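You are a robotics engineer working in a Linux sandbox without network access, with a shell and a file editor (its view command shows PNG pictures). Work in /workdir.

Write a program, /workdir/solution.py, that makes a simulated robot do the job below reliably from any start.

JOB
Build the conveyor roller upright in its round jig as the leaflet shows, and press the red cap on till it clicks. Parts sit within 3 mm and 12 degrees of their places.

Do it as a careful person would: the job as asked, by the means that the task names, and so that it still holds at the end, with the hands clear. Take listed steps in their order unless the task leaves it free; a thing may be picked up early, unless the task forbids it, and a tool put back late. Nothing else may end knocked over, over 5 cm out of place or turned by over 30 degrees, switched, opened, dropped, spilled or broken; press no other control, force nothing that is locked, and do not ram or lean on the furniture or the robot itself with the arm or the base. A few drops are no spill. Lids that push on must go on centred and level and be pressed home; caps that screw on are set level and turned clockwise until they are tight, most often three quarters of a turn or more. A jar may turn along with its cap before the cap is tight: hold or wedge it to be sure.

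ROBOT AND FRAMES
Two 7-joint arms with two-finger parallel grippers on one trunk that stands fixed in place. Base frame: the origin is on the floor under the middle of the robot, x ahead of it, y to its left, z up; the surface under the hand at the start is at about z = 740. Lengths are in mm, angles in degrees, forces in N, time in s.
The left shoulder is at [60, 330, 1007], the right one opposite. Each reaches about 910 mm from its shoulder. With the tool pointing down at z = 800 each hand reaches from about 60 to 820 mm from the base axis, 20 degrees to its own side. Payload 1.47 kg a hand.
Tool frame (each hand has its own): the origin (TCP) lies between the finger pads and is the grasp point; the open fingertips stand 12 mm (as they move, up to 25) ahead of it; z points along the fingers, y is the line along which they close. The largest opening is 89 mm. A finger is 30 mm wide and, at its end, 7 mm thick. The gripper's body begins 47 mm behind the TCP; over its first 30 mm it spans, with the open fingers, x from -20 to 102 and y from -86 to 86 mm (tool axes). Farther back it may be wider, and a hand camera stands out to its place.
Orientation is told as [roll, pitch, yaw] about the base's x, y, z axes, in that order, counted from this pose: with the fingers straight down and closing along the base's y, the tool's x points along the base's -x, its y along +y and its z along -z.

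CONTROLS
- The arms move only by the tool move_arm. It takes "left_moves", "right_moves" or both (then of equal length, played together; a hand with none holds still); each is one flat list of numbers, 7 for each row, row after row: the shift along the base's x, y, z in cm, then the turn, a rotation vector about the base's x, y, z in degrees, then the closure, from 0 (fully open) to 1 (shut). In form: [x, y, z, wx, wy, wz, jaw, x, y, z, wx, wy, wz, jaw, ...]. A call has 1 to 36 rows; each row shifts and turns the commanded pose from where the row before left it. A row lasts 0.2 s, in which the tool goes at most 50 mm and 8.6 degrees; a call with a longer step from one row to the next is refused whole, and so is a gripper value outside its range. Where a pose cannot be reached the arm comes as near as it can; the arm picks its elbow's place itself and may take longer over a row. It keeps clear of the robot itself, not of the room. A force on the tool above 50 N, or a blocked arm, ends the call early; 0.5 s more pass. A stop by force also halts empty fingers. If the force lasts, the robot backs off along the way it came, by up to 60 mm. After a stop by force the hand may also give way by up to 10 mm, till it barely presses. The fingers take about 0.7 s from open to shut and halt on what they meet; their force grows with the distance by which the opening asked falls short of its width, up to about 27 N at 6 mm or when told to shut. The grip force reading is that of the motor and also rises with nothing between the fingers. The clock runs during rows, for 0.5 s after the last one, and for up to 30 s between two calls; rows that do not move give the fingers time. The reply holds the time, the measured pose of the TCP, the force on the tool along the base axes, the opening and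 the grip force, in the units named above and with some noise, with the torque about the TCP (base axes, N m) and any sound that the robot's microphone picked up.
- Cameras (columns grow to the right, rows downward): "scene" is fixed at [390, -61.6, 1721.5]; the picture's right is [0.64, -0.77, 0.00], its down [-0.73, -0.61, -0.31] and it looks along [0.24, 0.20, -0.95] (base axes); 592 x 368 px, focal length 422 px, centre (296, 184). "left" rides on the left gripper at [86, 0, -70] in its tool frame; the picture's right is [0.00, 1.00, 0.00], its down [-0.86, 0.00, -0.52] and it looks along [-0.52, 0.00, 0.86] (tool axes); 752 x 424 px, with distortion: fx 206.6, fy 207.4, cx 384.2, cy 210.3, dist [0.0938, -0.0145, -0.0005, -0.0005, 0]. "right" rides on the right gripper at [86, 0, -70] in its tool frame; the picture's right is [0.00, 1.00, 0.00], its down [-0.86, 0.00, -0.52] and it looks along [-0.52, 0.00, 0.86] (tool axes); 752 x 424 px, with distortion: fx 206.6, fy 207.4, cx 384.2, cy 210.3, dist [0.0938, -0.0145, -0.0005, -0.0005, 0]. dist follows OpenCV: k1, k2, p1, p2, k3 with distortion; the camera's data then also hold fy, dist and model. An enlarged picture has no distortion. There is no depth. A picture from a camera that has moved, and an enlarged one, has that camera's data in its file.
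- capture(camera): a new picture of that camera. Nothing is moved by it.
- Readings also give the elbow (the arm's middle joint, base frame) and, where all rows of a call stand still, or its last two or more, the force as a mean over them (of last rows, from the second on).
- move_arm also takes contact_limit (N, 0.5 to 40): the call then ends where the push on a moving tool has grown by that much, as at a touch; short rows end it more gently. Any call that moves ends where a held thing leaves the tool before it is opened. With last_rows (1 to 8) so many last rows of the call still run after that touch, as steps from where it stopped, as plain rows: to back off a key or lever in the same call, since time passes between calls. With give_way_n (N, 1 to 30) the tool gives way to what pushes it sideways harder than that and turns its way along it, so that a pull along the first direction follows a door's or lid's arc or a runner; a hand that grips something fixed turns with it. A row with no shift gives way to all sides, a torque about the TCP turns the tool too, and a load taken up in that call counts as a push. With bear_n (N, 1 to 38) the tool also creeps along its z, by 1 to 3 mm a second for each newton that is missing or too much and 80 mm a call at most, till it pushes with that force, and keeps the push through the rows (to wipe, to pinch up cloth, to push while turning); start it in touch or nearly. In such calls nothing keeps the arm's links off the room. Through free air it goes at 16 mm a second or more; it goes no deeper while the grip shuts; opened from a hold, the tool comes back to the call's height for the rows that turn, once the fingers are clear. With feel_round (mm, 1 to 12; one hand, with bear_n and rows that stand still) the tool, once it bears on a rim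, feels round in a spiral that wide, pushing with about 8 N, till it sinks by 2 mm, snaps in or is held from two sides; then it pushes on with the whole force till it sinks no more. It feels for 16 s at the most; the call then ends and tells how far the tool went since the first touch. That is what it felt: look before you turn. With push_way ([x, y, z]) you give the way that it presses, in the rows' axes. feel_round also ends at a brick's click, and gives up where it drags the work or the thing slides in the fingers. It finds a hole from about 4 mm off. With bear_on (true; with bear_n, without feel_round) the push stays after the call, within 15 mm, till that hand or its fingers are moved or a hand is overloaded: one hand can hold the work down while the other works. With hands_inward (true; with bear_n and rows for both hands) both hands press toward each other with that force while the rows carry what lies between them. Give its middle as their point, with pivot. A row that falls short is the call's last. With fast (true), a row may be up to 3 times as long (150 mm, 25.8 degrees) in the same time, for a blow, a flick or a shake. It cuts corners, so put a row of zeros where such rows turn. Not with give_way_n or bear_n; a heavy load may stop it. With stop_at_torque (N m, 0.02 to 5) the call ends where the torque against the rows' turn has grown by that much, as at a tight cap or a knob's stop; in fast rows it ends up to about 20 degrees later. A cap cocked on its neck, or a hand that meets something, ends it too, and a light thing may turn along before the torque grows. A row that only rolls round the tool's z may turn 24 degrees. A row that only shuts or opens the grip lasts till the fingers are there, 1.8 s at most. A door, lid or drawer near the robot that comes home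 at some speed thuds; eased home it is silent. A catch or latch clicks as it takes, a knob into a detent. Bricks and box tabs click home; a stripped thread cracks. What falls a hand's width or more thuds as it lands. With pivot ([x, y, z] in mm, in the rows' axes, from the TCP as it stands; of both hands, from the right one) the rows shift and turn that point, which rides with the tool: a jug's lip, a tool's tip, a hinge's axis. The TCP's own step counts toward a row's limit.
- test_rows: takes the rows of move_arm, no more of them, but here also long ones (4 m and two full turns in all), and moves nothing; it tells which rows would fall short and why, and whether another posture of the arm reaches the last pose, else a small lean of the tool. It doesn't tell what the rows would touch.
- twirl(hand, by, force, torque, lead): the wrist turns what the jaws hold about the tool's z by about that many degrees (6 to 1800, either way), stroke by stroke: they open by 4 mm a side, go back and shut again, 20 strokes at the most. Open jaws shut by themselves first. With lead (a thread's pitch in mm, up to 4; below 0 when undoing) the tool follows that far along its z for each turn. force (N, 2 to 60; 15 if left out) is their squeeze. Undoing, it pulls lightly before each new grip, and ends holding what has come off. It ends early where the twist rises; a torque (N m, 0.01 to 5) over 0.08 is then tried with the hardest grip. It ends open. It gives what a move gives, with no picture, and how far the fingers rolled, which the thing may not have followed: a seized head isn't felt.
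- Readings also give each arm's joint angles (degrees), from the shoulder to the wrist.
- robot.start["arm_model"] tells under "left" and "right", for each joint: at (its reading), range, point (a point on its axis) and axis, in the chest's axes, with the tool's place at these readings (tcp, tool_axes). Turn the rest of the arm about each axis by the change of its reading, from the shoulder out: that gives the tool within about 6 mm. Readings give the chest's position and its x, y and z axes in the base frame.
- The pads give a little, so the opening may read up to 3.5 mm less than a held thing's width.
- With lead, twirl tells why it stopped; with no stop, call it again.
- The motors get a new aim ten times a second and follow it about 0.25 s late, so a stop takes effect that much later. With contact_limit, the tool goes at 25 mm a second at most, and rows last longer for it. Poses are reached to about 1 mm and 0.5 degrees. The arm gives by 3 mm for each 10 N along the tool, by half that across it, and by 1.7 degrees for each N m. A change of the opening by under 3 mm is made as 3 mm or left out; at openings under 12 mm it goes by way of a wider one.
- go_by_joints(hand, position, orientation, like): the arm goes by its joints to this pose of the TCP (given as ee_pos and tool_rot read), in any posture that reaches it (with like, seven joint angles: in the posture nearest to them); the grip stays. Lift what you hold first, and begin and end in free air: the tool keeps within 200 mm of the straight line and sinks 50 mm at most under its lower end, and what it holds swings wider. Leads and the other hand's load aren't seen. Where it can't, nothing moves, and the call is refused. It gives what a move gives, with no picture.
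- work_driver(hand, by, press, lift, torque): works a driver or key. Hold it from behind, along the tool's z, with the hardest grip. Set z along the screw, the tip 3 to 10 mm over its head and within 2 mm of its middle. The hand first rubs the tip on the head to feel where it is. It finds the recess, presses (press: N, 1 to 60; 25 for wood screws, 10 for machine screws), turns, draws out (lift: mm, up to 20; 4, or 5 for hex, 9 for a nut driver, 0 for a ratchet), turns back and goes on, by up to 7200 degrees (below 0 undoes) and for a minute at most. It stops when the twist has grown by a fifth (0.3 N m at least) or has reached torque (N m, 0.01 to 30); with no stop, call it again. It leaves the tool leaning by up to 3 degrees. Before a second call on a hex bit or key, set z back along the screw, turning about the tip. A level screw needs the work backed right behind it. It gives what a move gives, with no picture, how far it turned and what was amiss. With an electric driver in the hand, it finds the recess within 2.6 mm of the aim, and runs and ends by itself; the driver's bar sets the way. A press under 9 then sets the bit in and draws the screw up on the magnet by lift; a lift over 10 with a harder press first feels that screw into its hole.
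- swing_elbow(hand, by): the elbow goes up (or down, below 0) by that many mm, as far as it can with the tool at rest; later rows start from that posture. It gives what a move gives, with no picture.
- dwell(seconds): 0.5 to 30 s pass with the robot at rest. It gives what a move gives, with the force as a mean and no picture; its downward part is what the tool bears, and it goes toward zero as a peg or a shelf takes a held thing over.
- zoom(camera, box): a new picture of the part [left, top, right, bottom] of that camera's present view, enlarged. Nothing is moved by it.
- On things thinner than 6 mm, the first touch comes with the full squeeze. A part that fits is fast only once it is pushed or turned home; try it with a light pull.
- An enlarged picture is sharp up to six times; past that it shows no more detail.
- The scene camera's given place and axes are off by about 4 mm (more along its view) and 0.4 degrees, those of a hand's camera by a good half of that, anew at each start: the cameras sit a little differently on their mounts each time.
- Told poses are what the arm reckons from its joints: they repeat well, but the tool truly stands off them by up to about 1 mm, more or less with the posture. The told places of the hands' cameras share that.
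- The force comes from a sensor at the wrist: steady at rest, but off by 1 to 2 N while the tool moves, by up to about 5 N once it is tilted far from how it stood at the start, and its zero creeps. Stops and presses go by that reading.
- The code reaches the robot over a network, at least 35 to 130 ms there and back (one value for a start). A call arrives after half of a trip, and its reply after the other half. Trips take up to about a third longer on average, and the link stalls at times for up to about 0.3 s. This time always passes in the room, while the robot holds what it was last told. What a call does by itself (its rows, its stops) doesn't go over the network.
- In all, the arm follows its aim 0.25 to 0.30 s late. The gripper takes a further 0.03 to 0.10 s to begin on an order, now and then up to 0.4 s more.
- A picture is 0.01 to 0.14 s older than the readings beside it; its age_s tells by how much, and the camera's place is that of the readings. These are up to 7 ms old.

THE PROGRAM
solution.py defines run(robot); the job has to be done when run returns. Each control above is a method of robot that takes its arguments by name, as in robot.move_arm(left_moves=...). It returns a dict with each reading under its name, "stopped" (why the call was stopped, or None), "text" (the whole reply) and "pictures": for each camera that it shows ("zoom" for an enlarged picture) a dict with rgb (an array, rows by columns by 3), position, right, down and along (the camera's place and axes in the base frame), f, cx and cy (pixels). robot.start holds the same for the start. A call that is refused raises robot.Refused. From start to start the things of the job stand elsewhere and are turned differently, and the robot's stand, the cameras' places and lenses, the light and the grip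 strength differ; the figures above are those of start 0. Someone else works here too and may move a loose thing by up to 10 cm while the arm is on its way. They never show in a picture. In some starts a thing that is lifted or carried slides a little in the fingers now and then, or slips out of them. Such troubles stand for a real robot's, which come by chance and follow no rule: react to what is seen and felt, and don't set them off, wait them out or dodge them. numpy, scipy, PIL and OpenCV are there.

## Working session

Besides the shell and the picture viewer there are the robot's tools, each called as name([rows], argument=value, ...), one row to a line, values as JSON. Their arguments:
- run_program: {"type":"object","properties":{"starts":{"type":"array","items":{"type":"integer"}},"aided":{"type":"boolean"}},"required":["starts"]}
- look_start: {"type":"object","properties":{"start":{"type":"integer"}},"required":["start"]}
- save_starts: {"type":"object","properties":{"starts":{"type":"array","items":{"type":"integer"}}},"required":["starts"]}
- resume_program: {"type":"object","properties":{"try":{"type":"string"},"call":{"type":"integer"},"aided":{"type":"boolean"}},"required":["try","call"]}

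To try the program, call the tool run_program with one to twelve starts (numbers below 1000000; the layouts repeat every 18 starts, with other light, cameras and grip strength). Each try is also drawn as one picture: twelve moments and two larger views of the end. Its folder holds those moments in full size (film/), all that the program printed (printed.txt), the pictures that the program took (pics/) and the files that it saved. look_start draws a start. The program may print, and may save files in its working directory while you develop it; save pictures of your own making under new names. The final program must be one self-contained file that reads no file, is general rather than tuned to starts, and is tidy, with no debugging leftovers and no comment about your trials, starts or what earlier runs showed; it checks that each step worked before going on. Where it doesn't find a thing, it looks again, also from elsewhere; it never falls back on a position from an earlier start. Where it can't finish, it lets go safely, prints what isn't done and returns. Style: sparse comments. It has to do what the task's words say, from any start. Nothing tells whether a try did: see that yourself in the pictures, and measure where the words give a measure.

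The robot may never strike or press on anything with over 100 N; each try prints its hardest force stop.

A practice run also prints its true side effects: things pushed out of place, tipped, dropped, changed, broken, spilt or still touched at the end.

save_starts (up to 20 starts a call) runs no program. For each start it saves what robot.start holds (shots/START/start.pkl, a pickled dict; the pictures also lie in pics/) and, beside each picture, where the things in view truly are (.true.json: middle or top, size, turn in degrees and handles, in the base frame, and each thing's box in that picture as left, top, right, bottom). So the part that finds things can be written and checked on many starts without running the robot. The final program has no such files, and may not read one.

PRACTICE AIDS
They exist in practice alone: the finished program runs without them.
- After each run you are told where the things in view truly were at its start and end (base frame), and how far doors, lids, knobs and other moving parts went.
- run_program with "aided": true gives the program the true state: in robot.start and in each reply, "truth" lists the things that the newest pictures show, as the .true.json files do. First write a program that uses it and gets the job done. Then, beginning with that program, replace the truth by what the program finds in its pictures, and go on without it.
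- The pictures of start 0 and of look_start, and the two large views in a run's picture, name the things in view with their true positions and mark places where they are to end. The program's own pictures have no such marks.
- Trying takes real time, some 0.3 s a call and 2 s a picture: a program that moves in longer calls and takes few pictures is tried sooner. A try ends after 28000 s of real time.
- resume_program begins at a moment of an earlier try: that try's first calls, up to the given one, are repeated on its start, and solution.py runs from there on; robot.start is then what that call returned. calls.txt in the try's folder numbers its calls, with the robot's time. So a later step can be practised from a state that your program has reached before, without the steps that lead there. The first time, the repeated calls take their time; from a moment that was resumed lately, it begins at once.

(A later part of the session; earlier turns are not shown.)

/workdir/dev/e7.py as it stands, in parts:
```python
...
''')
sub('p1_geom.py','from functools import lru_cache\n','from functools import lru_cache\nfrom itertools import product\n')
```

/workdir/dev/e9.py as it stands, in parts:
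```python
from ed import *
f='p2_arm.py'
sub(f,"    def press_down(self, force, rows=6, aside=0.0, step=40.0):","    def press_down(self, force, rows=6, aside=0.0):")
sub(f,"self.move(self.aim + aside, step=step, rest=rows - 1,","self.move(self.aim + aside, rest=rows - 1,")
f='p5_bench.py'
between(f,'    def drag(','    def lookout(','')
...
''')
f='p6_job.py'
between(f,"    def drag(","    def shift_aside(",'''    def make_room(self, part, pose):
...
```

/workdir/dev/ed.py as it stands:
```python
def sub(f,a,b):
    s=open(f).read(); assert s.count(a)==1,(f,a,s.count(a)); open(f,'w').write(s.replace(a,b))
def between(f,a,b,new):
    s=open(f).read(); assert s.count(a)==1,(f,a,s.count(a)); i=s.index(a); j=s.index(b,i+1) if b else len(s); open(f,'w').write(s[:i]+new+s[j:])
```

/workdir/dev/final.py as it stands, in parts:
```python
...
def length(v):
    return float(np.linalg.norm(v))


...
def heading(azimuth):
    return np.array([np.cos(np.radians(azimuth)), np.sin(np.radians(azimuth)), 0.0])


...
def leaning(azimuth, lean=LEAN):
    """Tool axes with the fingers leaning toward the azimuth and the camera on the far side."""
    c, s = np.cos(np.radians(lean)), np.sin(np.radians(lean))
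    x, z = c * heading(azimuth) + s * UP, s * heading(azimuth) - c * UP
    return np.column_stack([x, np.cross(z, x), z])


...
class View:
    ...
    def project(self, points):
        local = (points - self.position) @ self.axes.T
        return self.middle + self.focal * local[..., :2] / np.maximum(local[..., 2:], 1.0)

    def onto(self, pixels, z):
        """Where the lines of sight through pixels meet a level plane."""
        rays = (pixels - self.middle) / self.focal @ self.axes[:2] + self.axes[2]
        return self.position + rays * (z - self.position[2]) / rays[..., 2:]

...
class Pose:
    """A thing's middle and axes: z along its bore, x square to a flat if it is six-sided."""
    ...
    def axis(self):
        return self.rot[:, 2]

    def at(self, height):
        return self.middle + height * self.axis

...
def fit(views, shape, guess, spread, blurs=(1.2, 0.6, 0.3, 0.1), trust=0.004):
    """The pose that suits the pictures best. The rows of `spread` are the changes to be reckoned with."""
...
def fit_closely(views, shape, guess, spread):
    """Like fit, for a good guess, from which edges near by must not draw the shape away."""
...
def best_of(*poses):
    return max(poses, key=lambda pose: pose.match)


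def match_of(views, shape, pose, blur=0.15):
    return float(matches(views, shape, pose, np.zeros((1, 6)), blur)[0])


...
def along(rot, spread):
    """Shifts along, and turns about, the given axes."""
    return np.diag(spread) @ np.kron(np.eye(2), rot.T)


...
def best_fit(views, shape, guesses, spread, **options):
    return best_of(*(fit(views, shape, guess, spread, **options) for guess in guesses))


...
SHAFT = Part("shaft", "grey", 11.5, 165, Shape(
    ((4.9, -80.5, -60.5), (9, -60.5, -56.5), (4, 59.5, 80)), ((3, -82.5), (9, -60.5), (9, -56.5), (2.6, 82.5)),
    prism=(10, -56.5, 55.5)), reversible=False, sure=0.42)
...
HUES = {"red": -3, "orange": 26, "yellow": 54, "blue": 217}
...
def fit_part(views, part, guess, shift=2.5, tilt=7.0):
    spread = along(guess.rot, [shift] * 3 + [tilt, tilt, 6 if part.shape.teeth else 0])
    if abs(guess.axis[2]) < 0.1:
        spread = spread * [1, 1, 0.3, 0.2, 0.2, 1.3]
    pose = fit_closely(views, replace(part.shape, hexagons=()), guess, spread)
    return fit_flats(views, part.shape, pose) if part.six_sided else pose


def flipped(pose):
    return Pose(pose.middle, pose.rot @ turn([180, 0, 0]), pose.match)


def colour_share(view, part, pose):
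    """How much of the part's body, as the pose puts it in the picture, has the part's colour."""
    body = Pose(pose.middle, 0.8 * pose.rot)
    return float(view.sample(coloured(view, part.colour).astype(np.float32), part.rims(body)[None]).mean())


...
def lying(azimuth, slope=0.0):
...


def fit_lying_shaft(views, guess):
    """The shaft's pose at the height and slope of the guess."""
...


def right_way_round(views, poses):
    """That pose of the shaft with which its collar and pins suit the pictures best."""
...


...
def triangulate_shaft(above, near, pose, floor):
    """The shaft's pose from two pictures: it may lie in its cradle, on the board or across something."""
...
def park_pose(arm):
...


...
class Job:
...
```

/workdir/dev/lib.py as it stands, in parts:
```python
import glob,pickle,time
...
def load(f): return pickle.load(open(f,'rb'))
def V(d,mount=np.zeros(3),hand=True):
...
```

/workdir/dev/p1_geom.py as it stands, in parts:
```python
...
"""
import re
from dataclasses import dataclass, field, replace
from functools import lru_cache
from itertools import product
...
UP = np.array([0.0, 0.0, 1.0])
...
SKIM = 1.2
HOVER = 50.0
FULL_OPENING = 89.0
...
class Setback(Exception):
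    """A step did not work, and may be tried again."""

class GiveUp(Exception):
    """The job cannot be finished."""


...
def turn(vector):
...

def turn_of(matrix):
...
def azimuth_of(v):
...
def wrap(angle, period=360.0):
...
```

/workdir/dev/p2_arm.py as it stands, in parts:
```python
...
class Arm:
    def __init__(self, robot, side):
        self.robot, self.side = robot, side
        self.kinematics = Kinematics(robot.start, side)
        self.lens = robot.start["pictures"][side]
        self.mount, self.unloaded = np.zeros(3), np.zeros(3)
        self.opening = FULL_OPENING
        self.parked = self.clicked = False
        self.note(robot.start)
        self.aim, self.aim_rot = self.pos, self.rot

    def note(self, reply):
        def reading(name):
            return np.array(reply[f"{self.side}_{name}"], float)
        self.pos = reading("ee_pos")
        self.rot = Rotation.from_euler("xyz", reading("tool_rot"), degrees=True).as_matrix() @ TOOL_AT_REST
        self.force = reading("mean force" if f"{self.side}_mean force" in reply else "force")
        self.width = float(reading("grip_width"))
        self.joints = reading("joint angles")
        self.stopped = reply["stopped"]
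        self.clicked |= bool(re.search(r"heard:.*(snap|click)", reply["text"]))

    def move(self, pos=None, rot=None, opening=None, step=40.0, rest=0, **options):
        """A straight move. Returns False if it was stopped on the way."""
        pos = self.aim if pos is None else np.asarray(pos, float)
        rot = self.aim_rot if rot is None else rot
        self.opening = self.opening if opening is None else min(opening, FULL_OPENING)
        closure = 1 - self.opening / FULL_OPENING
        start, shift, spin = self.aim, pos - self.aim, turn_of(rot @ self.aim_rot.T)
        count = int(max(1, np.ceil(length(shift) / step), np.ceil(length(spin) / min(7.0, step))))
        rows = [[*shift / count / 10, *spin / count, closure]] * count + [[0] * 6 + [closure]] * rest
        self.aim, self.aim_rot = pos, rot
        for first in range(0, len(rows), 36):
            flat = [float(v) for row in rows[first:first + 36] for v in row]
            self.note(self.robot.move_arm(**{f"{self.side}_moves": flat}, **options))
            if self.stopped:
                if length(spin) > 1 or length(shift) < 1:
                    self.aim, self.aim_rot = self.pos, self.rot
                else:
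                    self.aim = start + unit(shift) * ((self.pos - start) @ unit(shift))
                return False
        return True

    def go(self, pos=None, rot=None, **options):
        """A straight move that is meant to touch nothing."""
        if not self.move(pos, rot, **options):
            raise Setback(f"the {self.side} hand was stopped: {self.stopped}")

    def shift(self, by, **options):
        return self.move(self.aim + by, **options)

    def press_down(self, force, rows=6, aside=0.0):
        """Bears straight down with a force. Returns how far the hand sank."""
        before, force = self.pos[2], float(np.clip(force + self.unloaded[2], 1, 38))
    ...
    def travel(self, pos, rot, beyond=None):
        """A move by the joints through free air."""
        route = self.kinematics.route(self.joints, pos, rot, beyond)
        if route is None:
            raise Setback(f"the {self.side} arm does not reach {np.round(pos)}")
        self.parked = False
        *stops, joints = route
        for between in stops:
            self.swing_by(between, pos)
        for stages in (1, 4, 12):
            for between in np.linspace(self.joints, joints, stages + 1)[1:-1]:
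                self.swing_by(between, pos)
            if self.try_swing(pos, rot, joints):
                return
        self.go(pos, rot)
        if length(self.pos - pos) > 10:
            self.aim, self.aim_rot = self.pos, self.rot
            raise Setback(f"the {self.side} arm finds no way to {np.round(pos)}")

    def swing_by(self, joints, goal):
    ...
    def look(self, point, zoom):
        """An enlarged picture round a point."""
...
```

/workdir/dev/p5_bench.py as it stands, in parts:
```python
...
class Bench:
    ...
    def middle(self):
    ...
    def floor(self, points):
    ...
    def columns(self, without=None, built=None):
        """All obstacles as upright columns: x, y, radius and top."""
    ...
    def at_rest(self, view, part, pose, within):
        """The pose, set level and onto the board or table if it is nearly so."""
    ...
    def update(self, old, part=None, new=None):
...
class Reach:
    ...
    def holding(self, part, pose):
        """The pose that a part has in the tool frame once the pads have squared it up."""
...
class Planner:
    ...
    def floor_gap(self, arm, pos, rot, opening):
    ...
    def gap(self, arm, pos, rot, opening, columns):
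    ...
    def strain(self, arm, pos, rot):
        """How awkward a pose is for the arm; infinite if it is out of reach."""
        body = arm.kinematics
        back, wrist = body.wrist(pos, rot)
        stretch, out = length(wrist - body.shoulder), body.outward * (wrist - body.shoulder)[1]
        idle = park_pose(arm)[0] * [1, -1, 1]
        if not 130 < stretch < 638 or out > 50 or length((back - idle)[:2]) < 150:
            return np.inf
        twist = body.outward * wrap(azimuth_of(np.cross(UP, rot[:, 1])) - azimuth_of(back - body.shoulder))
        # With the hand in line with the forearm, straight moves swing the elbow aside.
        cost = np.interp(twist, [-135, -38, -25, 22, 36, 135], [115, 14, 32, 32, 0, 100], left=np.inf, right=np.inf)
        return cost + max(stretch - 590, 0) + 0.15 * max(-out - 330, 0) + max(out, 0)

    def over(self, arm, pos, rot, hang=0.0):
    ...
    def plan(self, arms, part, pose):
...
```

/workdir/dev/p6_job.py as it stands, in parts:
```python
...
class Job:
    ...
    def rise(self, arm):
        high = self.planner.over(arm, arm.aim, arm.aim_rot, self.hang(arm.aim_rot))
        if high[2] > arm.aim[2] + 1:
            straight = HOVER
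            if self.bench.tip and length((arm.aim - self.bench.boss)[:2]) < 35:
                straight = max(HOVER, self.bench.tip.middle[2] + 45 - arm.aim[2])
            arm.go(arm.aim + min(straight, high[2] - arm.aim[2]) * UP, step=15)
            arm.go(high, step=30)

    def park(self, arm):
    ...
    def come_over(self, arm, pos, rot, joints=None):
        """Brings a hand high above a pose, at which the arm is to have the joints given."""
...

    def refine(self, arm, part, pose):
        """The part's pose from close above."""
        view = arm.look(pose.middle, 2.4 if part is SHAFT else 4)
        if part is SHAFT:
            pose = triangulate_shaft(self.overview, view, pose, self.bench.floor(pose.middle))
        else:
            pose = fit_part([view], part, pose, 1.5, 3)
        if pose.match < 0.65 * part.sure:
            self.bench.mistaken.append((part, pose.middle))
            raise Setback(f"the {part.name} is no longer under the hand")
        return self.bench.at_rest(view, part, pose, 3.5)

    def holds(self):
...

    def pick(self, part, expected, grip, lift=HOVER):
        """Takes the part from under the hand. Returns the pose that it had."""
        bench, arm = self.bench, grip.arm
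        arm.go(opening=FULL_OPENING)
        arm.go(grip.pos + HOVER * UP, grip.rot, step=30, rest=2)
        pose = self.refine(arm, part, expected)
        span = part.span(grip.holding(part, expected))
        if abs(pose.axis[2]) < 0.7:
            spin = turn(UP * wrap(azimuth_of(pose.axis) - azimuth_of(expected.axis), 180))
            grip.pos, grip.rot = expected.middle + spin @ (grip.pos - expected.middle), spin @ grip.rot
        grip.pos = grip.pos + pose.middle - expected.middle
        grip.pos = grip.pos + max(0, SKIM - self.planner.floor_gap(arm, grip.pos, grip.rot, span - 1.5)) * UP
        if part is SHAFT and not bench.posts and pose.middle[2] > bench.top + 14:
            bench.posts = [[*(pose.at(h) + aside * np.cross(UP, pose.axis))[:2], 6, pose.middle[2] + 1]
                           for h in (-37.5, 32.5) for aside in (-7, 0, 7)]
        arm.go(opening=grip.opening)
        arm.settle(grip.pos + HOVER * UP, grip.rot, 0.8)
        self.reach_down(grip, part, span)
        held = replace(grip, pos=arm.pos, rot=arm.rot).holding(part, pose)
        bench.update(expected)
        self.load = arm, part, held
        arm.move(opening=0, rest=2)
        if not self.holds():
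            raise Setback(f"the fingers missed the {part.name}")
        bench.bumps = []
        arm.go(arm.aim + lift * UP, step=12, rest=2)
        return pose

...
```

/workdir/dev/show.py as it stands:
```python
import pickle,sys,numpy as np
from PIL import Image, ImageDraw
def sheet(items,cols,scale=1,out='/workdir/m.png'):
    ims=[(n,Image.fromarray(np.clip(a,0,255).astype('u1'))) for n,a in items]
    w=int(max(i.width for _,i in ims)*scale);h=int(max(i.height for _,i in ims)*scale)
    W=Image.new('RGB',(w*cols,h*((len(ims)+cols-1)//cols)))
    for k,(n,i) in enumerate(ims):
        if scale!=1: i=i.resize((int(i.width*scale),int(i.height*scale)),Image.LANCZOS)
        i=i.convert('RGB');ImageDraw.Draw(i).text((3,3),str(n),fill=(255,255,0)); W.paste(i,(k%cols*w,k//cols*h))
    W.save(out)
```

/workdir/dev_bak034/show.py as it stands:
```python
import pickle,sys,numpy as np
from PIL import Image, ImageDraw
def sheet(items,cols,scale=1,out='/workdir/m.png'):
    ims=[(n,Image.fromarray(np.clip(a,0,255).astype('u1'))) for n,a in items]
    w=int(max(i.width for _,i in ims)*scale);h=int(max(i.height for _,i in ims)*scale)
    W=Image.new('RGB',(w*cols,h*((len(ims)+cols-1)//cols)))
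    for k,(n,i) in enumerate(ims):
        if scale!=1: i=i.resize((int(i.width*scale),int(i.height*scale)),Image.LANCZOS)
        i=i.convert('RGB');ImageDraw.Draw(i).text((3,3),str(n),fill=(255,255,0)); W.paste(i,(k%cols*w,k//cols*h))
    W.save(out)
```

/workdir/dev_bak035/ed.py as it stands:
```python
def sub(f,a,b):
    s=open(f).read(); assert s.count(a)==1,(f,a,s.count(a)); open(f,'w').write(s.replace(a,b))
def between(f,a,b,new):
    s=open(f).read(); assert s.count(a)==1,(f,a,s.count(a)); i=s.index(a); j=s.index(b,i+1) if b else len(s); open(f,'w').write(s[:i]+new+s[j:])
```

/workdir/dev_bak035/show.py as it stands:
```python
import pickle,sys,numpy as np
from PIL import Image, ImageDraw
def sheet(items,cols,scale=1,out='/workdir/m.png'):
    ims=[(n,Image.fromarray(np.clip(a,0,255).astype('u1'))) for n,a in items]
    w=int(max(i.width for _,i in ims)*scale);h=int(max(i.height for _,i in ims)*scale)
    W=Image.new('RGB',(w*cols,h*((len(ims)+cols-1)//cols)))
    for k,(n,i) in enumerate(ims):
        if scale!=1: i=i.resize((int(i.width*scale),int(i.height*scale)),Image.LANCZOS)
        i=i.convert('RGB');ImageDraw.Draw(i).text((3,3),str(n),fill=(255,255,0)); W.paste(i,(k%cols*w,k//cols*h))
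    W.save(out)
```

```bash
cd /workdir && for r in 031_start22 034_start110 036_start114 037_start131; do echo == $r; grep -B4 -m3 "out of reach, app" runs/$r/log.txt | cut -c1-250 | sed 's/  */ /g'; done; echo; grep -B2 -h "refused" runs/036_start114/log.txt runs/036_start127/log.txt runs/038_start126/log.txt | sed 's/  */ /g' | cut -c1-170 | head -50
```

```text
== 031_start22
 634.1 831 look_in_hand -> view67 held [-10.8, 0.1, 20.0] lean 47.0 roll -0.0 m 0.75 w 16.1
 634.1 832 measure_tip -> True Pose([649.2, -243.5, 930.0] tilt 0.0@0 spin 27.3 m 0.82) v68
 644.9 849 slide_down -> True foot 923.2 seat 921.0
 647.4 852 come_over right [463.1, -271.1, 1010.9] R
 651.2 855 #373 right [603.9, -250.8, 989.9] F [-0.6, 1.4, -2.6] w 29.9 None right hand out of reach, approached as far as the arm can: row 1 (row 1: the arm can't take that pose from this posture; short by 2.0 mm and 3.0 degre
== 034_start110
 236.2 348 way_on -> Reach(right [673.0, 66.0, 825.0] az 6 lean 47 cost 9) 
 236.2 348 thread Reach(right [673.0, 66.0, 825.0] az 6 lean 47 cost 9)
 239.3 353 look_in_hand -> view20 held [-10.9, -0.0, 18.7] lean 47.1 roll 0.0 m 0.71 w 49.7
 239.3 355 measure_tip -> True Pose([679.3, 67.1, 929.1] tilt 0.0@0 spin 10.7 m 0.42) v21
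 244.1 359 #129 right [671.4, 65.1, 962.6] F [0.3, -0.1, 1.1] w 49.7 None right hand out of reach, approached as far as the arm can: row 1 (row 1: the arm is stretched; short by 4.0 mm and 0.0 degrees)
 246.2 361 #131 right [671.5, 63.6, 960.8] F [-0.1, -0.2, 1.1] w 49.7 None right hand out of reach, approached as far as the arm can: row 1 (row 1: the arm is stretched; short by 5.0 mm and 0.0 degrees)
 247.8 365 look_in_hand -> view22 held [-10.9, -0.1, 18.7] lean 47.1 roll -0.0 m 0.71 w 49.7
 247.8 365 measure_tip -> True Pose([679.2, 67.6, 929.0] tilt 0.0@0 spin 10.5 m 0.60) v22
 252.1 369 #136 right [670.5, 63.3, 960.9] F [0.1, -0.1, 0.9] w 49.7 None right hand out of reach, approached as far as the arm can: row 1 (row 1: the arm is stretched; short by 5.0 mm and 0.0 degrees)
== 036_start114
 611.5 713 refused go_by_joints it found no way there; nothing moved [ 488. -169. 1012.] [ 123. 93. -115. 147. 91. 64. -28.]
 619.5 719 refused go_by_joints it found no way there; nothing moved [ 495. -188. 1011.] [ 121. 87. -115. 145. 87. 61. -28.]
 619.5 719 refused go_by_joints it found no way there; nothing moved [ 491. -179. 1011.] [ 122. 90. -115. 146. 89. 62. -28.]
 619.5 719 refused go_by_joints it found no way there; nothing moved [ 488. -169. 1012.] [ 123. 93. -115. 147. 91. 64. -28.]
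 620.6 720 #358 right [497.6, -196.9, 1011.8] F [-1.3, -0.4, 0.4] w 88.4 None right hand out of reach, approached as far as the arm can: row 1 (row 1: the arm would meet the robot's body; short by 29.0 mm and 5.0 degrees)
== 037_start131
 342.2 399 refine -> Pose([549.8, -10.6, 766.7] tilt 90.0@-90 spin 4.9 m 0.44) 
 361.8 416 pick -> Pose([549.8, -10.6, 766.7] tilt 90.0@-90 spin 4.9 m 0.44) 
 361.8 416 put_aside
 361.8 416 way_down -> Reach(left [621.0, -93.0, 776.0] az 80 lean -22 cost 75) 
 364.0 418 #196 left [566.7, -35.6, 827.1] F [0.1, 0.4, -1.3] w 11.5 None left hand out of reach, approached as far as the arm can: row 7 (row 7: the arm is stretched; short by 4.0 mm and 3.0 degrees)
 372.5 431 #201 left [564.6, -33.8, 845.8] F [0.0, 0.2, -0.2] w 23.5 None left hand out of reach, approached as far as the arm can: row 1 (row 1: the arm is stretched; short by 26.0 mm and 0.0 degrees)

 603.5 706 plan -> Reach(right [488.0, -169.0, 776.0] az 360 lean 47 cost 14) 
 603.5 706 come_over right [487.9, -169.3, 775.7] R [130.1, 102.5, -69.5, 147.9, 134.0, 46.7, -28.1]
 603.5 706 refused go_by_joints it found no way there; nothing moved [ 488. -169. 1012.] [ 123. 93. -115. 147. 91. 64. -28.]
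 611.5 713 refused go_by_joints it found no way there; nothing moved [ 488. -169. 1012.] [ 123. 93. -115. 147. 91. 64. -28.]
 619.5 719 refused go_by_joints it found no way there; nothing moved [ 495. -188. 1011.] [ 121. 87. -115. 145. 87. 61. -28.]
 619.5 719 refused go_by_joints it found no way there; nothing moved [ 491. -179. 1011.] [ 122. 90. -115. 146. 89. 62. -28.]
 619.5 719 refused go_by_joints it found no way there; nothing moved [ 488. -169. 1012.] [ 123. 93. -115. 147. 91. 64. -28.]
--
 620.6 720 survey
 620.6 720 come_over left [442.8, 239.2, 1117.8] R
 620.6 720 refused go_by_joints it found no way there; nothing moved [-101. -269. 1012.] [ -0. 83. 8. 145. 6. 58. 3.]
--
 651.0 748 plan -> Reach(right [487.0, -168.0, 776.0] az 360 lean 47 cost 13) 
 651.0 748 come_over right [486.8, -168.0, 775.7] R [131.2, 104.0, -69.3, 148.2, 133.8, 47.7, -26.5]
 655.1 752 refused go_by_joints it found no way there; nothing moved [-160. -277. 1012.] [ -0. 95. 8. 147. 6. 65. 4.]
 655.1 752 refused go_by_joints it found no way there; nothing moved [ 487. -168. 1012.] [ 123. 95. -115. 147. 92. 65. -28.]
 656.8 753 ELBOW go_by_joints right [-49.2, -424.1, 1266.9] [32.6, -38.1, -22.7, 146.4, 21.2, 69.1, 7.4]
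 658.1 754 ELBOW go_by_joints right [-27.1, -384.1, 1286.9] [22.5, -29.5, -18.1, 140.2, 23.6, 91.6, 26.1]
 662.4 757 refused go_by_joints it found no way there; nothing moved [ 487. -168. 1012.] [ 123. 95. -115. 147. 92. 65. -28.]
 670.8 763 refused go_by_joints it found no way there; nothing moved [ 474. -179. 1012.] [ 121. 87. -118. 145. 82. 69. -23.]
 670.8 763 refused go_by_joints it found no way there; nothing moved [ 481. -173. 1012.] [ 122. 91. -117. 146. 87. 67. -26.]
 670.8 763 refused go_by_joints it found no way there; nothing moved [ 487. -168. 1012.] [ 123. 95. -115. 147. 92. 65. -28.]
--
 535.8 637 NOPASS right [26.0, 13.1, 2.5, 167.2, 28.8, -47.3, -0.4] [461.6, -237.8, 823.4] [165.1, 0.0, 71.8] [646.6, 74.9, 811.7] [-169.8, -29.9, -35.0] [646.6, 74.9, 77
 535.8 637 come_over right [646.6, 74.9, 811.7] R [38.3, 48.0, -3.6, 87.3, -9.6, 22.6, 24.5]
 539.3 643 refused go_by_joints it found no way there; nothing moved [ 647. 75. 1015.] [37. 31. -1. 74. -7. 52. 19.]
 539.3 643 refused go_by_joints it found no way there; nothing moved [ 586. -100. 1120.] [ 38. -7. -2. 123. 91. -11. -72.]
 539.3 643 refused go_by_joints it found no way there; nothing moved [ 619. 42. 1151.] [ 37. 6. -2. 107. 59. 10. -42.]
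 539.3 644 refused go_by_joints it found no way there; nothing moved [ 619. 110. 1094.] [ 37. 19. -2. 90. 26. 31. -11.]
 539.3 644 refused go_by_joints it found no way there; nothing moved [ 647. 75. 1015.] [37. 31. -1. 74. -7. 52. 19.]
--
 583.5 750 NOPASS left [-6.0, 43.2, 10.0, 100.3, -87.7, -21.7, 54.2] [687.1, 130.5, 824.2] [142.9, -52.0, 62.2] [662.2, 27.2, 968.6] [-163.1, -7.5, -70.7] [703.0, 30.9, 8
 583.5 750 come_over left [662.2, 27.2, 968.6] R [35.2, 36.1, -10.0, 96.3, -68.9, 20.0, 95.2]
 587.6 755 refused go_by_joints it found no way there; nothing moved [ 662. 27. 1012.] [ 34. 17. -3. 102. -54. 32. 77.]
```

```bash
cd /workdir/dev && cat > t_idle.py <<'E'
from lib import *
class R: start=load('/workdir/shots/0/start.pkl')
job=Job(R); arms={a.side:a for a in job.arms}
rows=[]
for f in sorted(glob.glob('/workdir/runs/0[23][0-9]_*/log.txt')):
    L=open(f).read().split('\n')
    for i,l in enumerate(L):
        if not re.search(r' (pick|thread|stand_shaft|way_down ->) ',l): continue
        m=re.search(r'Reach\((\w+) \[(.*?)\] az (\S+) lean (\S+) cost (\S+)\)',l)
        if not m: continue
        arm=arms[m[1]]; pos=np.array(eval(m[2])); rot=leaning(float(m[3]),float(m[4]))
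        back,wrist=arm.kinematics.wrist(pos,rot); idle=park_pose(arm)[0]*[1,-1,1]
        rows.append((length((back-idle)[:2]),f.split('/')[-2],m[1],pos,m[3],m[4],m[5],any('refused' in x for x in L[max(0,i-6):i+3])))
print(len(rows),arms['left'].kinematics.hand_length,arms['left'].kinematics.wrist_offset)
last=None
for r in sorted(rows,key=lambda r:r[0])[:45]:
    if (r[1],round(r[0]/5))!=last: print(round(r[0]),*r[1:])
    last=(r[1],round(r[0]/5))
print(np.percentile([r[0] for r in rows],[1,2,5,10,25]))
E
python3 t_idle.py
```

```text
1526 246.76851999874074 75.9603429269798
190 038_start114 left [ 487. -165.  776.] 340 47 13 True
192 033_start72 right [555. 131. 776.] 10 47 15 False
192 034_start90 right [555. 131. 776.] 10 47 14 False
193 036_start113 left [ 565. -132.  775.] 350 47 14 False
193 036_start108 right [553. 130. 775.] 10 47 14 False
193 038_start126 right [553. 130. 775.] 10 47 14 False
193 033_start91 right [544. 129. 774.] 10 47 14 False
206 034_start110 left [ 569. -125.  774.] 350 35 9 False
215 034_start110 left [ 564. -124.  776.] 350 25 9 False
218 030_start22 left [ 643. -240.  870.] 323 47 23 False
225 032_start60 left [ 475. -224.  775.] 300 47 24 False
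225 038_start114 left [ 475. -224.  775.] 300 47 39 False
226 033_start78 left [ 474. -223.  775.] 300 47 40 False
226 036_start114 left [ 475. -223.  775.] 300 47 41 False
227 022_start6 left [ 474. -222.  775.] 300 47 24 False
227 027_start24 left [ 474. -222.  774.] 300 47 21 False
227 031_start42 left [ 474. -222.  775.] 300 47 16 False
228 031_start40 left [ 644. -240.  920.] 320 47 18 False
232 034_start110 left [ 563. -124.  773.] 340 47 27 False
233 038_start110 left [ 564. -123.  774.] 340 47 21 False
234 033_start92 left [ 562. -122.  775.] 340 47 21 False
234 034_start110 left [ 565. -122.  774.] 340 47 36 False
234 034_start97 left [673. -72. 906.] 11 47 28 False
235 030_start22 left [ 637. -234.  849.] 320 78 10 False
235 027_start22 left [ 639. -236.  847.] 320 86 14 False
235 031_start22 left [ 639. -236.  847.] 320 86 14 False
235 031_start40 left [ 638. -234.  850.] 320 78 10 False
235 038_start128 right [660.  69. 879.] 0 68 19 False
236 032_start58 left [ 638. -234.  850.] 320 86 13 False
237 027_start22 left [ 633. -231.  848.] 320 88 14 False
237 030_start22 left [ 633. -231.  848.] 320 88 14 False
238 031_start22 left [ 646. -240.  920.] 317 47 14 False
245 030_start24 left [ 476. -223.  774.] 290 47 28 False
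247 030_start18 left [ 571. -153.  773.] 320 20 11 False
247 031_start40 left [ 645. -240.  906.] 314 47 14 False
248 034_start95 left [ 507. -104.  775.] 340 47 8 False
248 033_start58 right [573.  77. 775.] 10 47 41 False
248 034_start94 right [573.  77. 774.] 10 47 41 False
248 038_start112 right [573.  77. 774.] 10 47 41 False
[219.4  234.79 264.35 272.56 338.24]
```

```bash
cd /workdir/dev && cat > e1.py <<'E'
from ed import *
sub('p1_geom.py','import re\n','import re\nfrom contextlib import suppress\n')
sub('p1_geom.py','class GiveUp(Exception):','''class OutOfReach(Setback):
    """An arm did not get to where it was sent."""


class GiveUp(Exception):''')
sub('p2_arm.py','''        self.parked = self.clicked = False
''','''        self.parked = self.clicked = False
        self.unreached = []
''')
sub('p2_arm.py','''        self.stopped = reply["stopped"]
''','''        self.stopped = reply["stopped"]
        self.fell_short = "out of reach" in reply["text"]
''')
sub('p2_arm.py','''                return False
        return True

    def go(''','''                return False
            if self.fell_short:
                self.aim, self.aim_rot = self.pos, self.rot
                if length(pos - self.pos) > 10 or length(turn_of(rot @ self.rot.T)) > 6:
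                    self.fail(pos, rot)
                break
        return True

    def fail(self, pos, rot):
        self.unreached.append((pos, rot))
        raise OutOfReach(f"the {self.side} arm does not reach {np.round(pos)}")

    def go(''')
sub('p2_arm.py','''            raise Setback(f"the {self.side} arm does not reach {np.round(pos)}")
        self.parked = False''','''            self.fail(pos, rot)
        self.parked = False''')
sub('p2_arm.py','''        self.go(pos, rot)
        if length(self.pos - pos) > 10:
            self.aim, self.aim_rot = self.pos, self.rot
            raise Setback(f"the {self.side} arm finds no way to {np.round(pos)}")
''','''        self.go(pos, rot)
''')
sub('p5_bench.py','''        idle = park_pose(arm)[0] * [1, -1, 1]
        if not 130 < stretch < 638 or out > 50 or length((back - idle)[:2]) < 150:
''','''        to_idle_hand = length((back - park_pose(arm)[0] * [1, -1, 1])[:2])
        if not 130 < stretch < 638 or out > 50 or to_idle_hand < 170:
''')
sub('p5_bench.py','''        return cost + max(stretch - 590, 0) + 0.15 * max(-out - 330, 0) + max(out, 0)
''','''        cost += 90 * sum(length((pos - at)[:2]) < 60 and length(turn_of(rot @ axes.T)) < 28 for at, axes in arm.unreached)
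        return cost + max(stretch - 590, 0) + 0.15 * max(-out - 330, 0) + max(out, 0) + max(225 - to_idle_hand, 0)
''')
sub('p6_job.py','''            arm.go(arm.aim + min(straight, high[2] - arm.aim[2]) * UP, step=15)
            arm.go(high, step=30)
''','''            with suppress(OutOfReach):
                arm.go(arm.aim + min(straight, high[2] - arm.aim[2]) * UP, step=15)
                arm.go(high, step=30)
''')
sub('p6_job.py','''        if pose.match < 0.65 * part.sure:
            self.bench.mistaken.append((part, pose.middle))
            raise Setback(f"the {part.name} is no longer under the hand")
        return self.bench.at_rest(view, part, pose, 3.5)
''','''        if pose.match > 0.65 * part.sure:
            return self.bench.at_rest(view, part, pose, 3.5)
        partly_hidden = part.colour in HUES and colour_share(view, part, expected) > 0.25
        if partly_hidden and length(pose.middle - expected.middle) < 3:
            return expected
        self.bench.mistaken.append((part, pose.middle))
        raise Setback(f"the {part.name} is no longer under the hand")
''')
sub('p6_job.py','''    def refine(self, arm, part, pose):
        """The part's pose from close above."""
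        view = arm.look(pose.middle, 2.4 if part is SHAFT else 4)
        if part is SHAFT:
            pose = triangulate_shaft(self.overview, view, pose, self.bench.floor(pose.middle))
        else:
            pose = fit_part([view], part, pose, 1.5, 3)
''','''    def refine(self, arm, part, expected):
        """The part's pose from close above."""
        view = arm.look(expected.middle, 2.4 if part is SHAFT else 4)
        if part is SHAFT:
            pose = triangulate_shaft(self.overview, view, expected, self.bench.floor(expected.middle))
        else:
            pose = fit_part([view], part, expected, 1.5, 3)
''')
between('p6_job.py','    def pick(self','        arm.go(opening=grip.opening)','''    def hover(self, part, expected, grip):
        """Brings the open hand close above a part and corrects the grip by what it sees. Returns the part's pose."""
        bench, arm = self.bench, grip.arm
        arm.go(opening=FULL_OPENING)
        arm.go(grip.pos + HOVER * UP, grip.rot, step=30, rest=2)
        pose = self.refine(arm, part, expected)
        bench.update(expected, part, pose)
        if part is SHAFT and not bench.posts and pose.middle[2] > bench.top + 14:
            bench.posts = [[*(pose.at(h) + aside * np.cross(UP, pose.axis))[:2], 6, pose.middle[2] + 1]
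                           for h in (-37.5, 32.5) for aside in (-7, 0, 7)]
        if abs(pose.axis[2]) < 0.7:
            spin = turn(UP * wrap(azimuth_of(pose.axis) - azimuth_of(expected.axis), 180))
            grip.pos, grip.rot = expected.middle + spin @ (grip.pos - expected.middle), spin @ grip.rot
        grip.pos = grip.pos + pose.middle - expected.middle
        return pose

    def pick(self, part, expected, grip, lift=HOVER):
        """Takes the part from under the hand. Returns the pose that it had."""
        bench, planner = self.bench, self.planner
        pose = self.hover(part, expected, grip)
        turned_round = part is SHAFT and pose.axis @ expected.axis < 0
        if turned_round or planner.gap(grip.arm, grip.pos, grip.rot, grip.opening, bench.columns(pose)) < -1:
            expected, grip = pose, planner.plan(self.arms, part, pose)
            if grip is None:
                raise Setback(f"no hand can get at the {part.name}")
            self.come_over(grip.arm, grip.pos, grip.rot, grip.joints)
            pose = self.hover(part, expected, grip)
        arm, span = grip.arm, part.span(grip.holding(part, pose))
        grip.pos = grip.pos + max(0, SKIM - planner.floor_gap(arm, grip.pos, grip.rot, span - 1.5)) * UP
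''')
sub('p6_job.py','''        bench.update(expected)
        self.load''','''        bench.update(pose)
        self.load''')
E
python3 e1.py && sed -n '/def hover/,/def reach_down/p' p6_job.py; grep -h "refine -> " -B1 ../runs/03[0-8]*/log.txt | grep -A1 "pick shaft" | grep -v "^--" | sed -E 's/.*(pick shaft|refine ->) Pose\(//; s/Reach.*//' | paste - - | head -70
```

```text
    def hover(self, part, expected, grip):
        """Brings the open hand close above a part and corrects the grip by what it sees. Returns the part's pose."""
        bench, arm = self.bench, grip.arm
        arm.go(opening=FULL_OPENING)
        arm.go(grip.pos + HOVER * UP, grip.rot, step=30, rest=2)
        pose = self.refine(arm, part, expected)
        bench.update(expected, part, pose)
        if part is SHAFT and not bench.posts and pose.middle[2] > bench.top + 14:
            bench.posts = [[*(pose.at(h) + aside * np.cross(UP, pose.axis))[:2], 6, pose.middle[2] + 1]
                           for h in (-37.5, 32.5) for aside in (-7, 0, 7)]
        if abs(pose.axis[2]) < 0.7:
            spin = turn(UP * wrap(azimuth_of(pose.axis) - azimuth_of(expected.axis), 180))
            grip.pos, grip.rot = expected.middle + spin @ (grip.pos - expected.middle), spin @ grip.rot
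        grip.pos = grip.pos + pose.middle - expected.middle
        return pose

    def pick(self, part, expected, grip, lift=HOVER):
        """Takes the part from under the hand. Returns the pose that it had."""
        bench, planner = self.bench, self.planner
        pose = self.hover(part, expected, grip)
        turned_round = part is SHAFT and pose.axis @ expected.axis < 0
        if turned_round or planner.gap(grip.arm, grip.pos, grip.rot, grip.opening, bench.columns(pose)) < -1:
            expected, grip = pose, planner.plan(self.arms, part, pose)
            if grip is None:
                raise Setback(f"no hand can get at the {part.name}")
            self.come_over(grip.arm, grip.pos, grip.rot, grip.joints)
            pose = self.hover(part, expected, grip)
        arm, span = grip.arm, part.span(grip.holding(part, pose))
        grip.pos = grip.pos + max(0, SKIM - planner.floor_gap(arm, grip.pos, grip.rot, span - 1.5)) * UP
        arm.go(opening=grip.opening)
        arm.settle(grip.pos + HOVER * UP, grip.rot, 0.8)
        self.reach_down(grip, part, span)
        held = replace(grip, pos=arm.pos, rot=arm.rot).holding(part, pose)
        bench.update(pose)
        self.load = arm, part, held
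        arm.move(opening=0, rest=2)
        if not self.holds():
            raise Setback(f"the fingers missed the {part.name}")
        bench.bumps = []
        arm.go(arm.aim + lift * UP, step=12, rest=2)
        return pose

    def reach_down(self, grip, part, span):
[597.9, -8.9, 759.2] tilt 90.0@-93 spin 57.1 m 0.24) 	[599.6, -10.4, 766.0] tilt 90.0@-90 spin 59.9 m 0.43) 
[650.8, 40.8, 759.5] tilt 90.0@-90 spin 0.0 m 0.31) 	[650.3, 39.5, 766.9] tilt 90.0@-90 spin 57.6 m 0.39) 
[669.0, 151.8, 759.4] tilt 89.8@0 spin 17.2 m 0.37) 	[667.8, 152.3, 753.1] tilt 91.9@0 spin 10.6 m 0.44) 
[551.1, -9.9, 759.7] tilt 90.0@-90 spin 0.1 m 0.31) 	[550.3, -11.3, 766.6] tilt 90.0@-90 spin 1.0 m 0.41) 
[600.9, -9.3, 759.9] tilt 90.0@-90 spin 0.1 m 0.36) 	[600.8, -10.5, 766.7] tilt 89.8@-90 spin 42.8 m 0.52) 
[600.5, -9.5, 758.1] tilt 90.0@-90 spin 59.6 m 0.33) 	[599.3, -10.7, 765.3] tilt 90.0@-90 spin 58.7 m 0.34) 
[550.7, -10.3, 760.7] tilt 90.0@-90 spin 59.8 m 0.34) 	[549.9, -11.7, 767.3] tilt 89.9@-90 spin 2.9 m 0.37) 
[591.5, -8.9, 760.6] tilt 90.0@-81 spin 10.3 m 0.32) 	[589.1, -8.3, 753.4] tilt 92.0@-79 spin 15.5 m 0.45) 
[550.6, -8.7, 760.5] tilt 90.0@-90 spin 1.5 m 0.36) 	[550.4, -10.7, 767.5] tilt 90.0@-90 spin 1.3 m 0.46) 
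[598.2, -8.7, 760.2] tilt 89.9@-93 spin 59.3 m 0.24) 	[600.2, -10.2, 767.0] tilt 90.0@-90 spin 59.6 m 0.41) 
[550.2, -10.5, 759.6] tilt 90.0@-90 spin 56.1 m 0.35) 	[549.4, -11.9, 766.4] tilt 90.0@-90 spin 3.1 m 0.36) 
[601.2, -9.5, 760.5] tilt 90.0@-90 spin 58.4 m 0.36) 	[600.6, -10.9, 767.4] tilt 89.8@-90 spin 26.4 m 0.36) 
[600.3, -9.3, 758.9] tilt 90.0@-90 spin 59.6 m 0.34) 	[599.7, -10.7, 766.0] tilt 89.9@-90 spin 3.3 m 0.41) 
[650.9, 40.7, 759.7] tilt 90.0@-90 spin 59.9 m 0.31) 	[650.2, 39.5, 767.0] tilt 90.0@-90 spin 58.2 m 0.37) 
[650.4, 40.9, 760.0] tilt 90.0@-90 spin 0.6 m 0.35) 	[650.2, 39.4, 766.9] tilt 89.8@-90 spin 41.0 m 0.46) 
[550.8, -9.4, 759.5] tilt 90.0@90 spin 1.4 m 0.27) 	[549.9, -10.7, 766.5] tilt 90.0@-90 spin 1.1 m 0.37) 
[570.9, -123.2, 751.2] tilt 90.0@80 spin 50.0 m 0.31) 	[570.0, -123.1, 752.4] tilt 92.0@80 spin 2.8 m 0.40) 
[600.1, -8.7, 760.5] tilt 90.0@-90 spin 59.8 m 0.32) 	[599.9, -10.0, 767.4] tilt 89.8@-90 spin 33.6 m 0.41) 
[550.8, -10.1, 760.5] tilt 90.0@-90 spin 59.1 m 0.32) 	[550.3, -11.6, 767.2] tilt 90.0@-90 spin 2.3 m 0.41) 
[549.8, -11.1, 760.2] tilt 89.8@-90 spin 21.2 m 0.38) 	[549.5, -12.5, 766.8] tilt 90.0@-90 spin 5.7 m 0.42) 
[599.3, -8.2, 760.2] tilt 90.0@-89 spin 0.4 m 0.30) 	[599.9, -10.0, 766.8] tilt 90.0@-90 spin 56.5 m 0.41) 
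[550.0, -9.8, 760.6] tilt 90.0@-90 spin 59.4 m 0.36) 	[549.8, -11.1, 767.1] tilt 90.0@-90 spin 14.3 m 0.50) 
[601.3, -8.9, 759.9] tilt 90.0@-89 spin 0.3 m 0.31) 	[600.1, -10.5, 766.6] tilt 90.0@-90 spin 3.1 m 0.36) 
[650.6, 39.2, 761.3] tilt 90.0@-90 spin 59.4 m 0.33) 	[649.7, 37.9, 767.9] tilt 90.0@-90 spin 3.1 m 0.32) 
[549.7, -9.9, 760.7] tilt 90.0@-90 spin 56.5 m 0.36) 	[549.9, -11.1, 767.2] tilt 90.0@-90 spin 12.6 m 0.51) 
[551.4, -11.0, 761.0] tilt 90.1@-90 spin 2.4 m 0.34) 	[551.2, -12.2, 767.6] tilt 90.0@-90 spin 8.3 m 0.44) 
[550.5, -9.5, 759.7] tilt 90.0@-90 spin 59.8 m 0.33) 	[550.4, -10.8, 766.6] tilt 89.8@-90 spin 33.7 m 0.46) 
[551.3, -9.6, 759.8] tilt 90.0@-90 spin 0.3 m 0.31) 	[549.9, -11.1, 766.8] tilt 90.0@-90 spin 16.3 m 0.34) 
[552.3, -8.9, 760.5] tilt 90.0@-90 spin 0.3 m 0.30) 	[550.8, -10.0, 767.9] tilt 90.0@-90 spin 58.3 m 0.32) 
[650.5, 39.3, 761.5] tilt 90.0@-90 spin 59.1 m 0.32) 	[649.9, 38.1, 768.2] tilt 90.0@-90 spin 0.1 m 0.34) 
[598.8, -7.6, 760.8] tilt 90.0@-93 spin 58.8 m 0.24) 	[600.7, -9.2, 767.3] tilt 89.9@-90 spin 14.3 m 0.39) 
[600.5, -10.5, 760.1] tilt 90.0@-90 spin 59.9 m 0.32) 	[599.6, -12.0, 766.7] tilt 90.0@-90 spin 2.8 m 0.37) 
[651.7, 40.0, 760.5] tilt 90.0@-90 spin 0.1 m 0.32) 	[650.4, 38.3, 767.3] tilt 90.0@-90 spin 21.8 m 0.33) 
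[550.7, 9.7, 760.3] tilt 90.0@-90 spin 0.1 m 0.28) 	[550.0, -11.3, 766.9] tilt 89.9@-90 spin 3.9 m 0.39) 
[599.5, -9.0, 760.4] tilt 90.0@-90 spin 59.3 m 0.33) 	[600.1, -10.6, 767.2] tilt 89.8@-90 spin 43.3 m 0.42) 
[550.1, -9.4, 759.9] tilt 89.8@-90 spin 43.8 m 0.34) 	[550.4, -10.8, 767.0] tilt 90.0@-90 spin 4.7 m 0.47) 
[549.7, -10.3, 760.6] tilt 90.0@-90 spin 59.7 m 0.31) 	[549.8, -11.8, 767.3] tilt 90.0@-90 spin 14.1 m 0.46) 
[550.8, -10.0, 760.4] tilt 90.0@-90 spin 0.4 m 0.33) 	[550.3, -11.3, 767.1] tilt 90.0@-90 spin 5.7 m 0.40) 
[549.9, -32.8, 759.0] tilt 90.0@90 spin 1.6 m 0.30) 	[549.5, -10.6, 766.0] tilt 90.0@-90 spin 59.8 m 0.47) 
[566.6, -129.8, 750.7] tilt 90.1@150 spin 31.8 m 0.37) 	[569.7, -125.0, 751.5] tilt 91.9@150 spin 56.5 m 0.41) 
[601.5, -9.5, 760.2] tilt 90.0@-90 spin 0.3 m 0.29) 	[599.6, -11.0, 766.9] tilt 90.0@-90 spin 5.1 m 0.34) 
[639.2, 11.3, 760.3] tilt 90.1@-50 spin 42.1 m 0.42) 	[641.0, 8.9, 752.9] tilt 92.0@-50 spin 2.1 m 0.27) 
[569.4, -145.2, 760.1] tilt 90.0@-82 spin 9.9 m 0.32) 	[566.4, -144.5, 753.1] tilt 92.0@-79 spin 12.0 m 0.44) 
[600.9, -9.5, 760.1] tilt 90.0@-90 spin 60.0 m 0.33) 	[600.2, -11.0, 766.8] tilt 90.0@-90 spin 2.1 m 0.37) 
[650.1, 40.4, 759.9] tilt 89.8@-90 spin 42.0 m 0.37) 	[649.9, 39.2, 766.9] tilt 89.8@-90 spin 42.4 m 0.45) 
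[550.5, -10.2, 760.5] tilt 90.0@-90 spin 1.4 m 0.41) 	[549.8, -11.8, 767.2] tilt 89.8@-90 spin 39.9 m 0.33) 
[549.8, -9.0, 760.3] tilt 90.0@-90 spin 59.4 m 0.34) 	[549.7, -10.3, 767.0] tilt 90.0@-90 spin 8.5 m 0.44) 
[585.5, 19.8, 760.1] tilt 90.0@-46 spin 42.6 m 0.39) 	[584.2, 20.2, 753.0] tilt 92.0@-46 spin 40.1 m 0.40) 
[585.4, 19.5, 760.2] tilt 90.0@-46 spin 44.6 m 0.39) 	[584.4, 20.3, 753.0] tilt 92.0@-46 spin 29.9 m 0.47) 
[585.3, 19.8, 759.8] tilt 90.0@-46 spin 43.0 m 0.41) 	[584.4, 20.6, 753.0] tilt 92.0@-46 spin 14.2 m 0.49) 
[585.4, 19.6, 759.9] tilt 90.0@-46 spin 42.0 m 0.40) 	[584.4, 20.3, 753.0] tilt 92.0@-46 spin 28.7 m 0.46) 
[585.1, 19.5, 759.7] tilt 89.9@-46 spin 58.8 m 0.39) 	[584.3, 20.3, 752.9] tilt 91.9@-46 spin 17.8 m 0.49) 
[585.2, 19.5, 759.8] tilt 90.0@-46 spin 17.4 m 0.39) 	[584.2, 20.3, 752.9] tilt 91.9@-46 spin 31.0 m 0.46) 
[585.1, 19.9, 759.8] tilt 90.0@-46 spin 43.1 m 0.40) 	[584.4, 20.8, 753.2] tilt 91.8@-46 spin 0.4 m 0.45) 
[585.4, 19.6, 760.1] tilt 90.0@-46 spin 39.3 m 0.39) 	[584.3, 20.4, 753.0] tilt 91.9@-46 spin 26.8 m 0.48) 
[585.4, 19.6, 759.9] tilt 90.0@-46 spin 42.6 m 0.40) 	[584.3, 20.2, 753.0] tilt 92.0@-46 spin 35.5 m 0.46) 
[600.9, -9.2, 760.2] tilt 90.0@-89 spin 0.2 m 0.35) 	[599.8, -10.7, 766.8] tilt 90.0@-90 spin 4.7 m 0.37) 
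[629.6, -19.3, 760.6] tilt 89.9@-76 spin 12.7 m 0.36) 	[629.5, -20.3, 767.2] tilt 90.0@-76 spin 13.7 m 0.32) 
[622.1, 126.6, 751.9] tilt 90.0@99 spin 9.2 m 0.37) 	[615.1, 125.3, 753.5] tilt 91.9@99 spin 46.5 m 0.37) 
[550.7, -10.1, 760.1] tilt 90.0@-90 spin 53.8 m 0.33) 	[550.3, -11.7, 766.8] tilt 90.0@-90 spin 4.0 m 0.40) 
[574.7, -20.4, 760.1] tilt 90.0@-83 spin 45.6 m 0.30) 	[574.7, -19.6, 753.0] tilt 92.0@-85 spin 58.1 m 0.42) 
[601.5, -9.5, 760.5] tilt 90.0@-90 spin 0.2 m 0.29) 	[599.8, -11.0, 767.1] tilt 90.0@-90 spin 4.3 m 0.34) 
[639.7, 8.5, 760.4] tilt 90.0@-66 spin 23.4 m 0.32) 	[638.5, 9.1, 753.2] tilt 92.0@-66 spin 27.2 m 0.31) 
[575.5, -148.1, 760.3] tilt 90.0@-81 spin 8.9 m 0.53) 	[575.3, -149.2, 753.6] tilt 92.0@-81 spin 50.2 m 0.52) 
[550.0, -9.2, 759.8] tilt 89.8@-90 spin 42.3 m 0.35) 	[550.4, -10.7, 766.8] tilt 89.8@-90 spin 43.5 m 0.46) 
[579.4, -9.1, 759.8] tilt 89.8@-95 spin 37.0 m 0.37) 	[579.6, -7.9, 752.9] tilt 91.8@-95 spin 7.4 m 0.47) 
[549.7, -10.3, 760.8] tilt 90.0@-90 spin 58.0 m 0.31) 	[549.8, -11.7, 767.2] tilt 90.0@-90 spin 27.2 m 0.47) 
[592.0, 16.9, 760.6] tilt 90.0@-41 spin 47.6 m 0.37) 	[591.7, 18.4, 753.5] tilt 91.8@-41 spin 1.3 m 0.38) 
[598.2, -9.2, 760.3] tilt 90.0@-93 spin 58.5 m 0.24) 	[600.1, -11.2, 766.7] tilt 89.9@-90 spin 6.6 m 0.40) 
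[648.3, 20.0, 760.6] tilt 90.0@-86 spin 4.6 m 0.43) 	[648.1, 21.3, 753.1] tilt 92.0@-86 spin 51.9 m 0.38) 
```

```bash
cd /workdir/dev && cat > mkshaft.py <<'E'
from lib import *
out=[]
for d in sorted(glob.glob('/workdir/runs/03[0-8]_*')):
    try: vs=load(d+'/views.pkl')
    except Exception: continue
    L=open(d+'/log.txt').read().split('\n')
    for i,l in enumerate(L):
        if ' pick shaft ' in l and ' refine -> ' in L[i+1]:
            t1=float(L[i+1].split()[0]); t0=[float(x.split()[0]) for x in L[:i] if ' locate -> ' in x][-1]
            a=[v for v in vs if abs(v['t']-t0)<0.06]; b=[v for v in vs if abs(v['t']-t1)<0.06]
            if a and b and b[0]['truth']:
                tr=[x for x in b[0]['truth'] if 'shaft' in x['name']]
                m=re.search(r'Pose\(\[(.*?)\] tilt (\S+)@(\S+)',L[i+1])
                if tr: out.append((d.split('/')[-1],a[0],b[0],np.array(eval(m[1])),float(m[2]),float(m[3]),tr[0]['centre']))
            break
pickle.dump(out,open('/tmp/shaftviews.pkl','wb')); print(len(out))
for o in out: 
    if length(o[3]-o[6])>3: print(o[0],o[3:],)
E
python3 mkshaft.py
cat > t_scan.py <<'E'
from lib import *
import sys
data=load('/tmp/shaftviews.pkl')
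def fit_new(views, guess):
    spread = along(guess.rot, [0, 2, 4, 1.5, 0, 0])
    line = fit(views, SHAFT.shape, guess, spread, blurs=(2, 1.2, 0.6, 0.3))
    shifted = sorted((Pose(line.at(shift), line.rot) for shift in range(-42, 43, 2)), key=lambda pose: -match_of(views, SHAFT.shape, pose, 0.8))
    rough = best_of(line, best_fit(views, SHAFT.shape, shifted[:4:3], spread, blurs=(1.2, 0.6, 0.3)))
    return fit_closely(views, SHAFT.shape, rough, along(rough.rot, [0.3, 1.5, 1.5, 0.5, 0.1, 2]))
if sys.argv[1]=='new': fit_lying_shaft=fit_new
rng=np.random.default_rng(0); bad=0; bad2=0; t=time.time()
for name,a,b,mid,tilt,az,tr in data[::2]:
    A,B=V(a),V(b); tr=np.array(tr)
    flip=rng.choice([0,180]); g=Pose(np.r_[A.onto(A.project(tr),760.)]+heading(az)*rng.uniform(-32,32)+heading(az+90)*rng.uniform(-2,2),lying(az+flip+rng.uniform(-2,2)))
    p=right_way_round([A],[fit_lying_shaft([A],w) for w in (g,flipped(g))])
    e1=length((p.middle-tr)[:2])>6 or p.axis@heading(az)<0.998
    q=triangulate_shaft(A,B,g,746.)
    e2=length(q.middle-tr)>3 or q.axis@heading(az)<0.998
    bad+=e1; bad2+=e2
    if e2: print(name,(q.middle-tr).round(1),round(q.axis@heading(az),3),round(q.match,2))
print(sys.argv[1],len(data[::2]),bad,bad2,time.time()-t)
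E
export OMP_NUM_THREADS=1; (timeout 560 python3 t_scan.py old > /tmp/o.txt &  timeout 560 python3 t_scan.py new > /tmp/n.txt; wait); cat /tmp/o.txt /tmp/n.txt
```

```text
66
030_start38 [  1.   25.2 -14.2] 0.999 0.22
033_start78 [  0.3  20.2 -14.3] 0.999 0.28
034_start94 [ -0.1 -23.6   0.1] -1.0 0.34
036_start112 [  0.5  16.2 -14.5] 0.999 0.25
old 33 16 4 276.4316511154175
030_start38 [  1.   25.2 -14.2] 0.999 0.22
033_start78 [  0.3  20.2 -14.3] 0.999 0.28
034_start94 [ -0.1 -23.6   0.1] -1.0 0.34
036_start112 [  0.5  16.2 -14.5] 0.999 0.25
new 33 1 4 276.7644157409668
```

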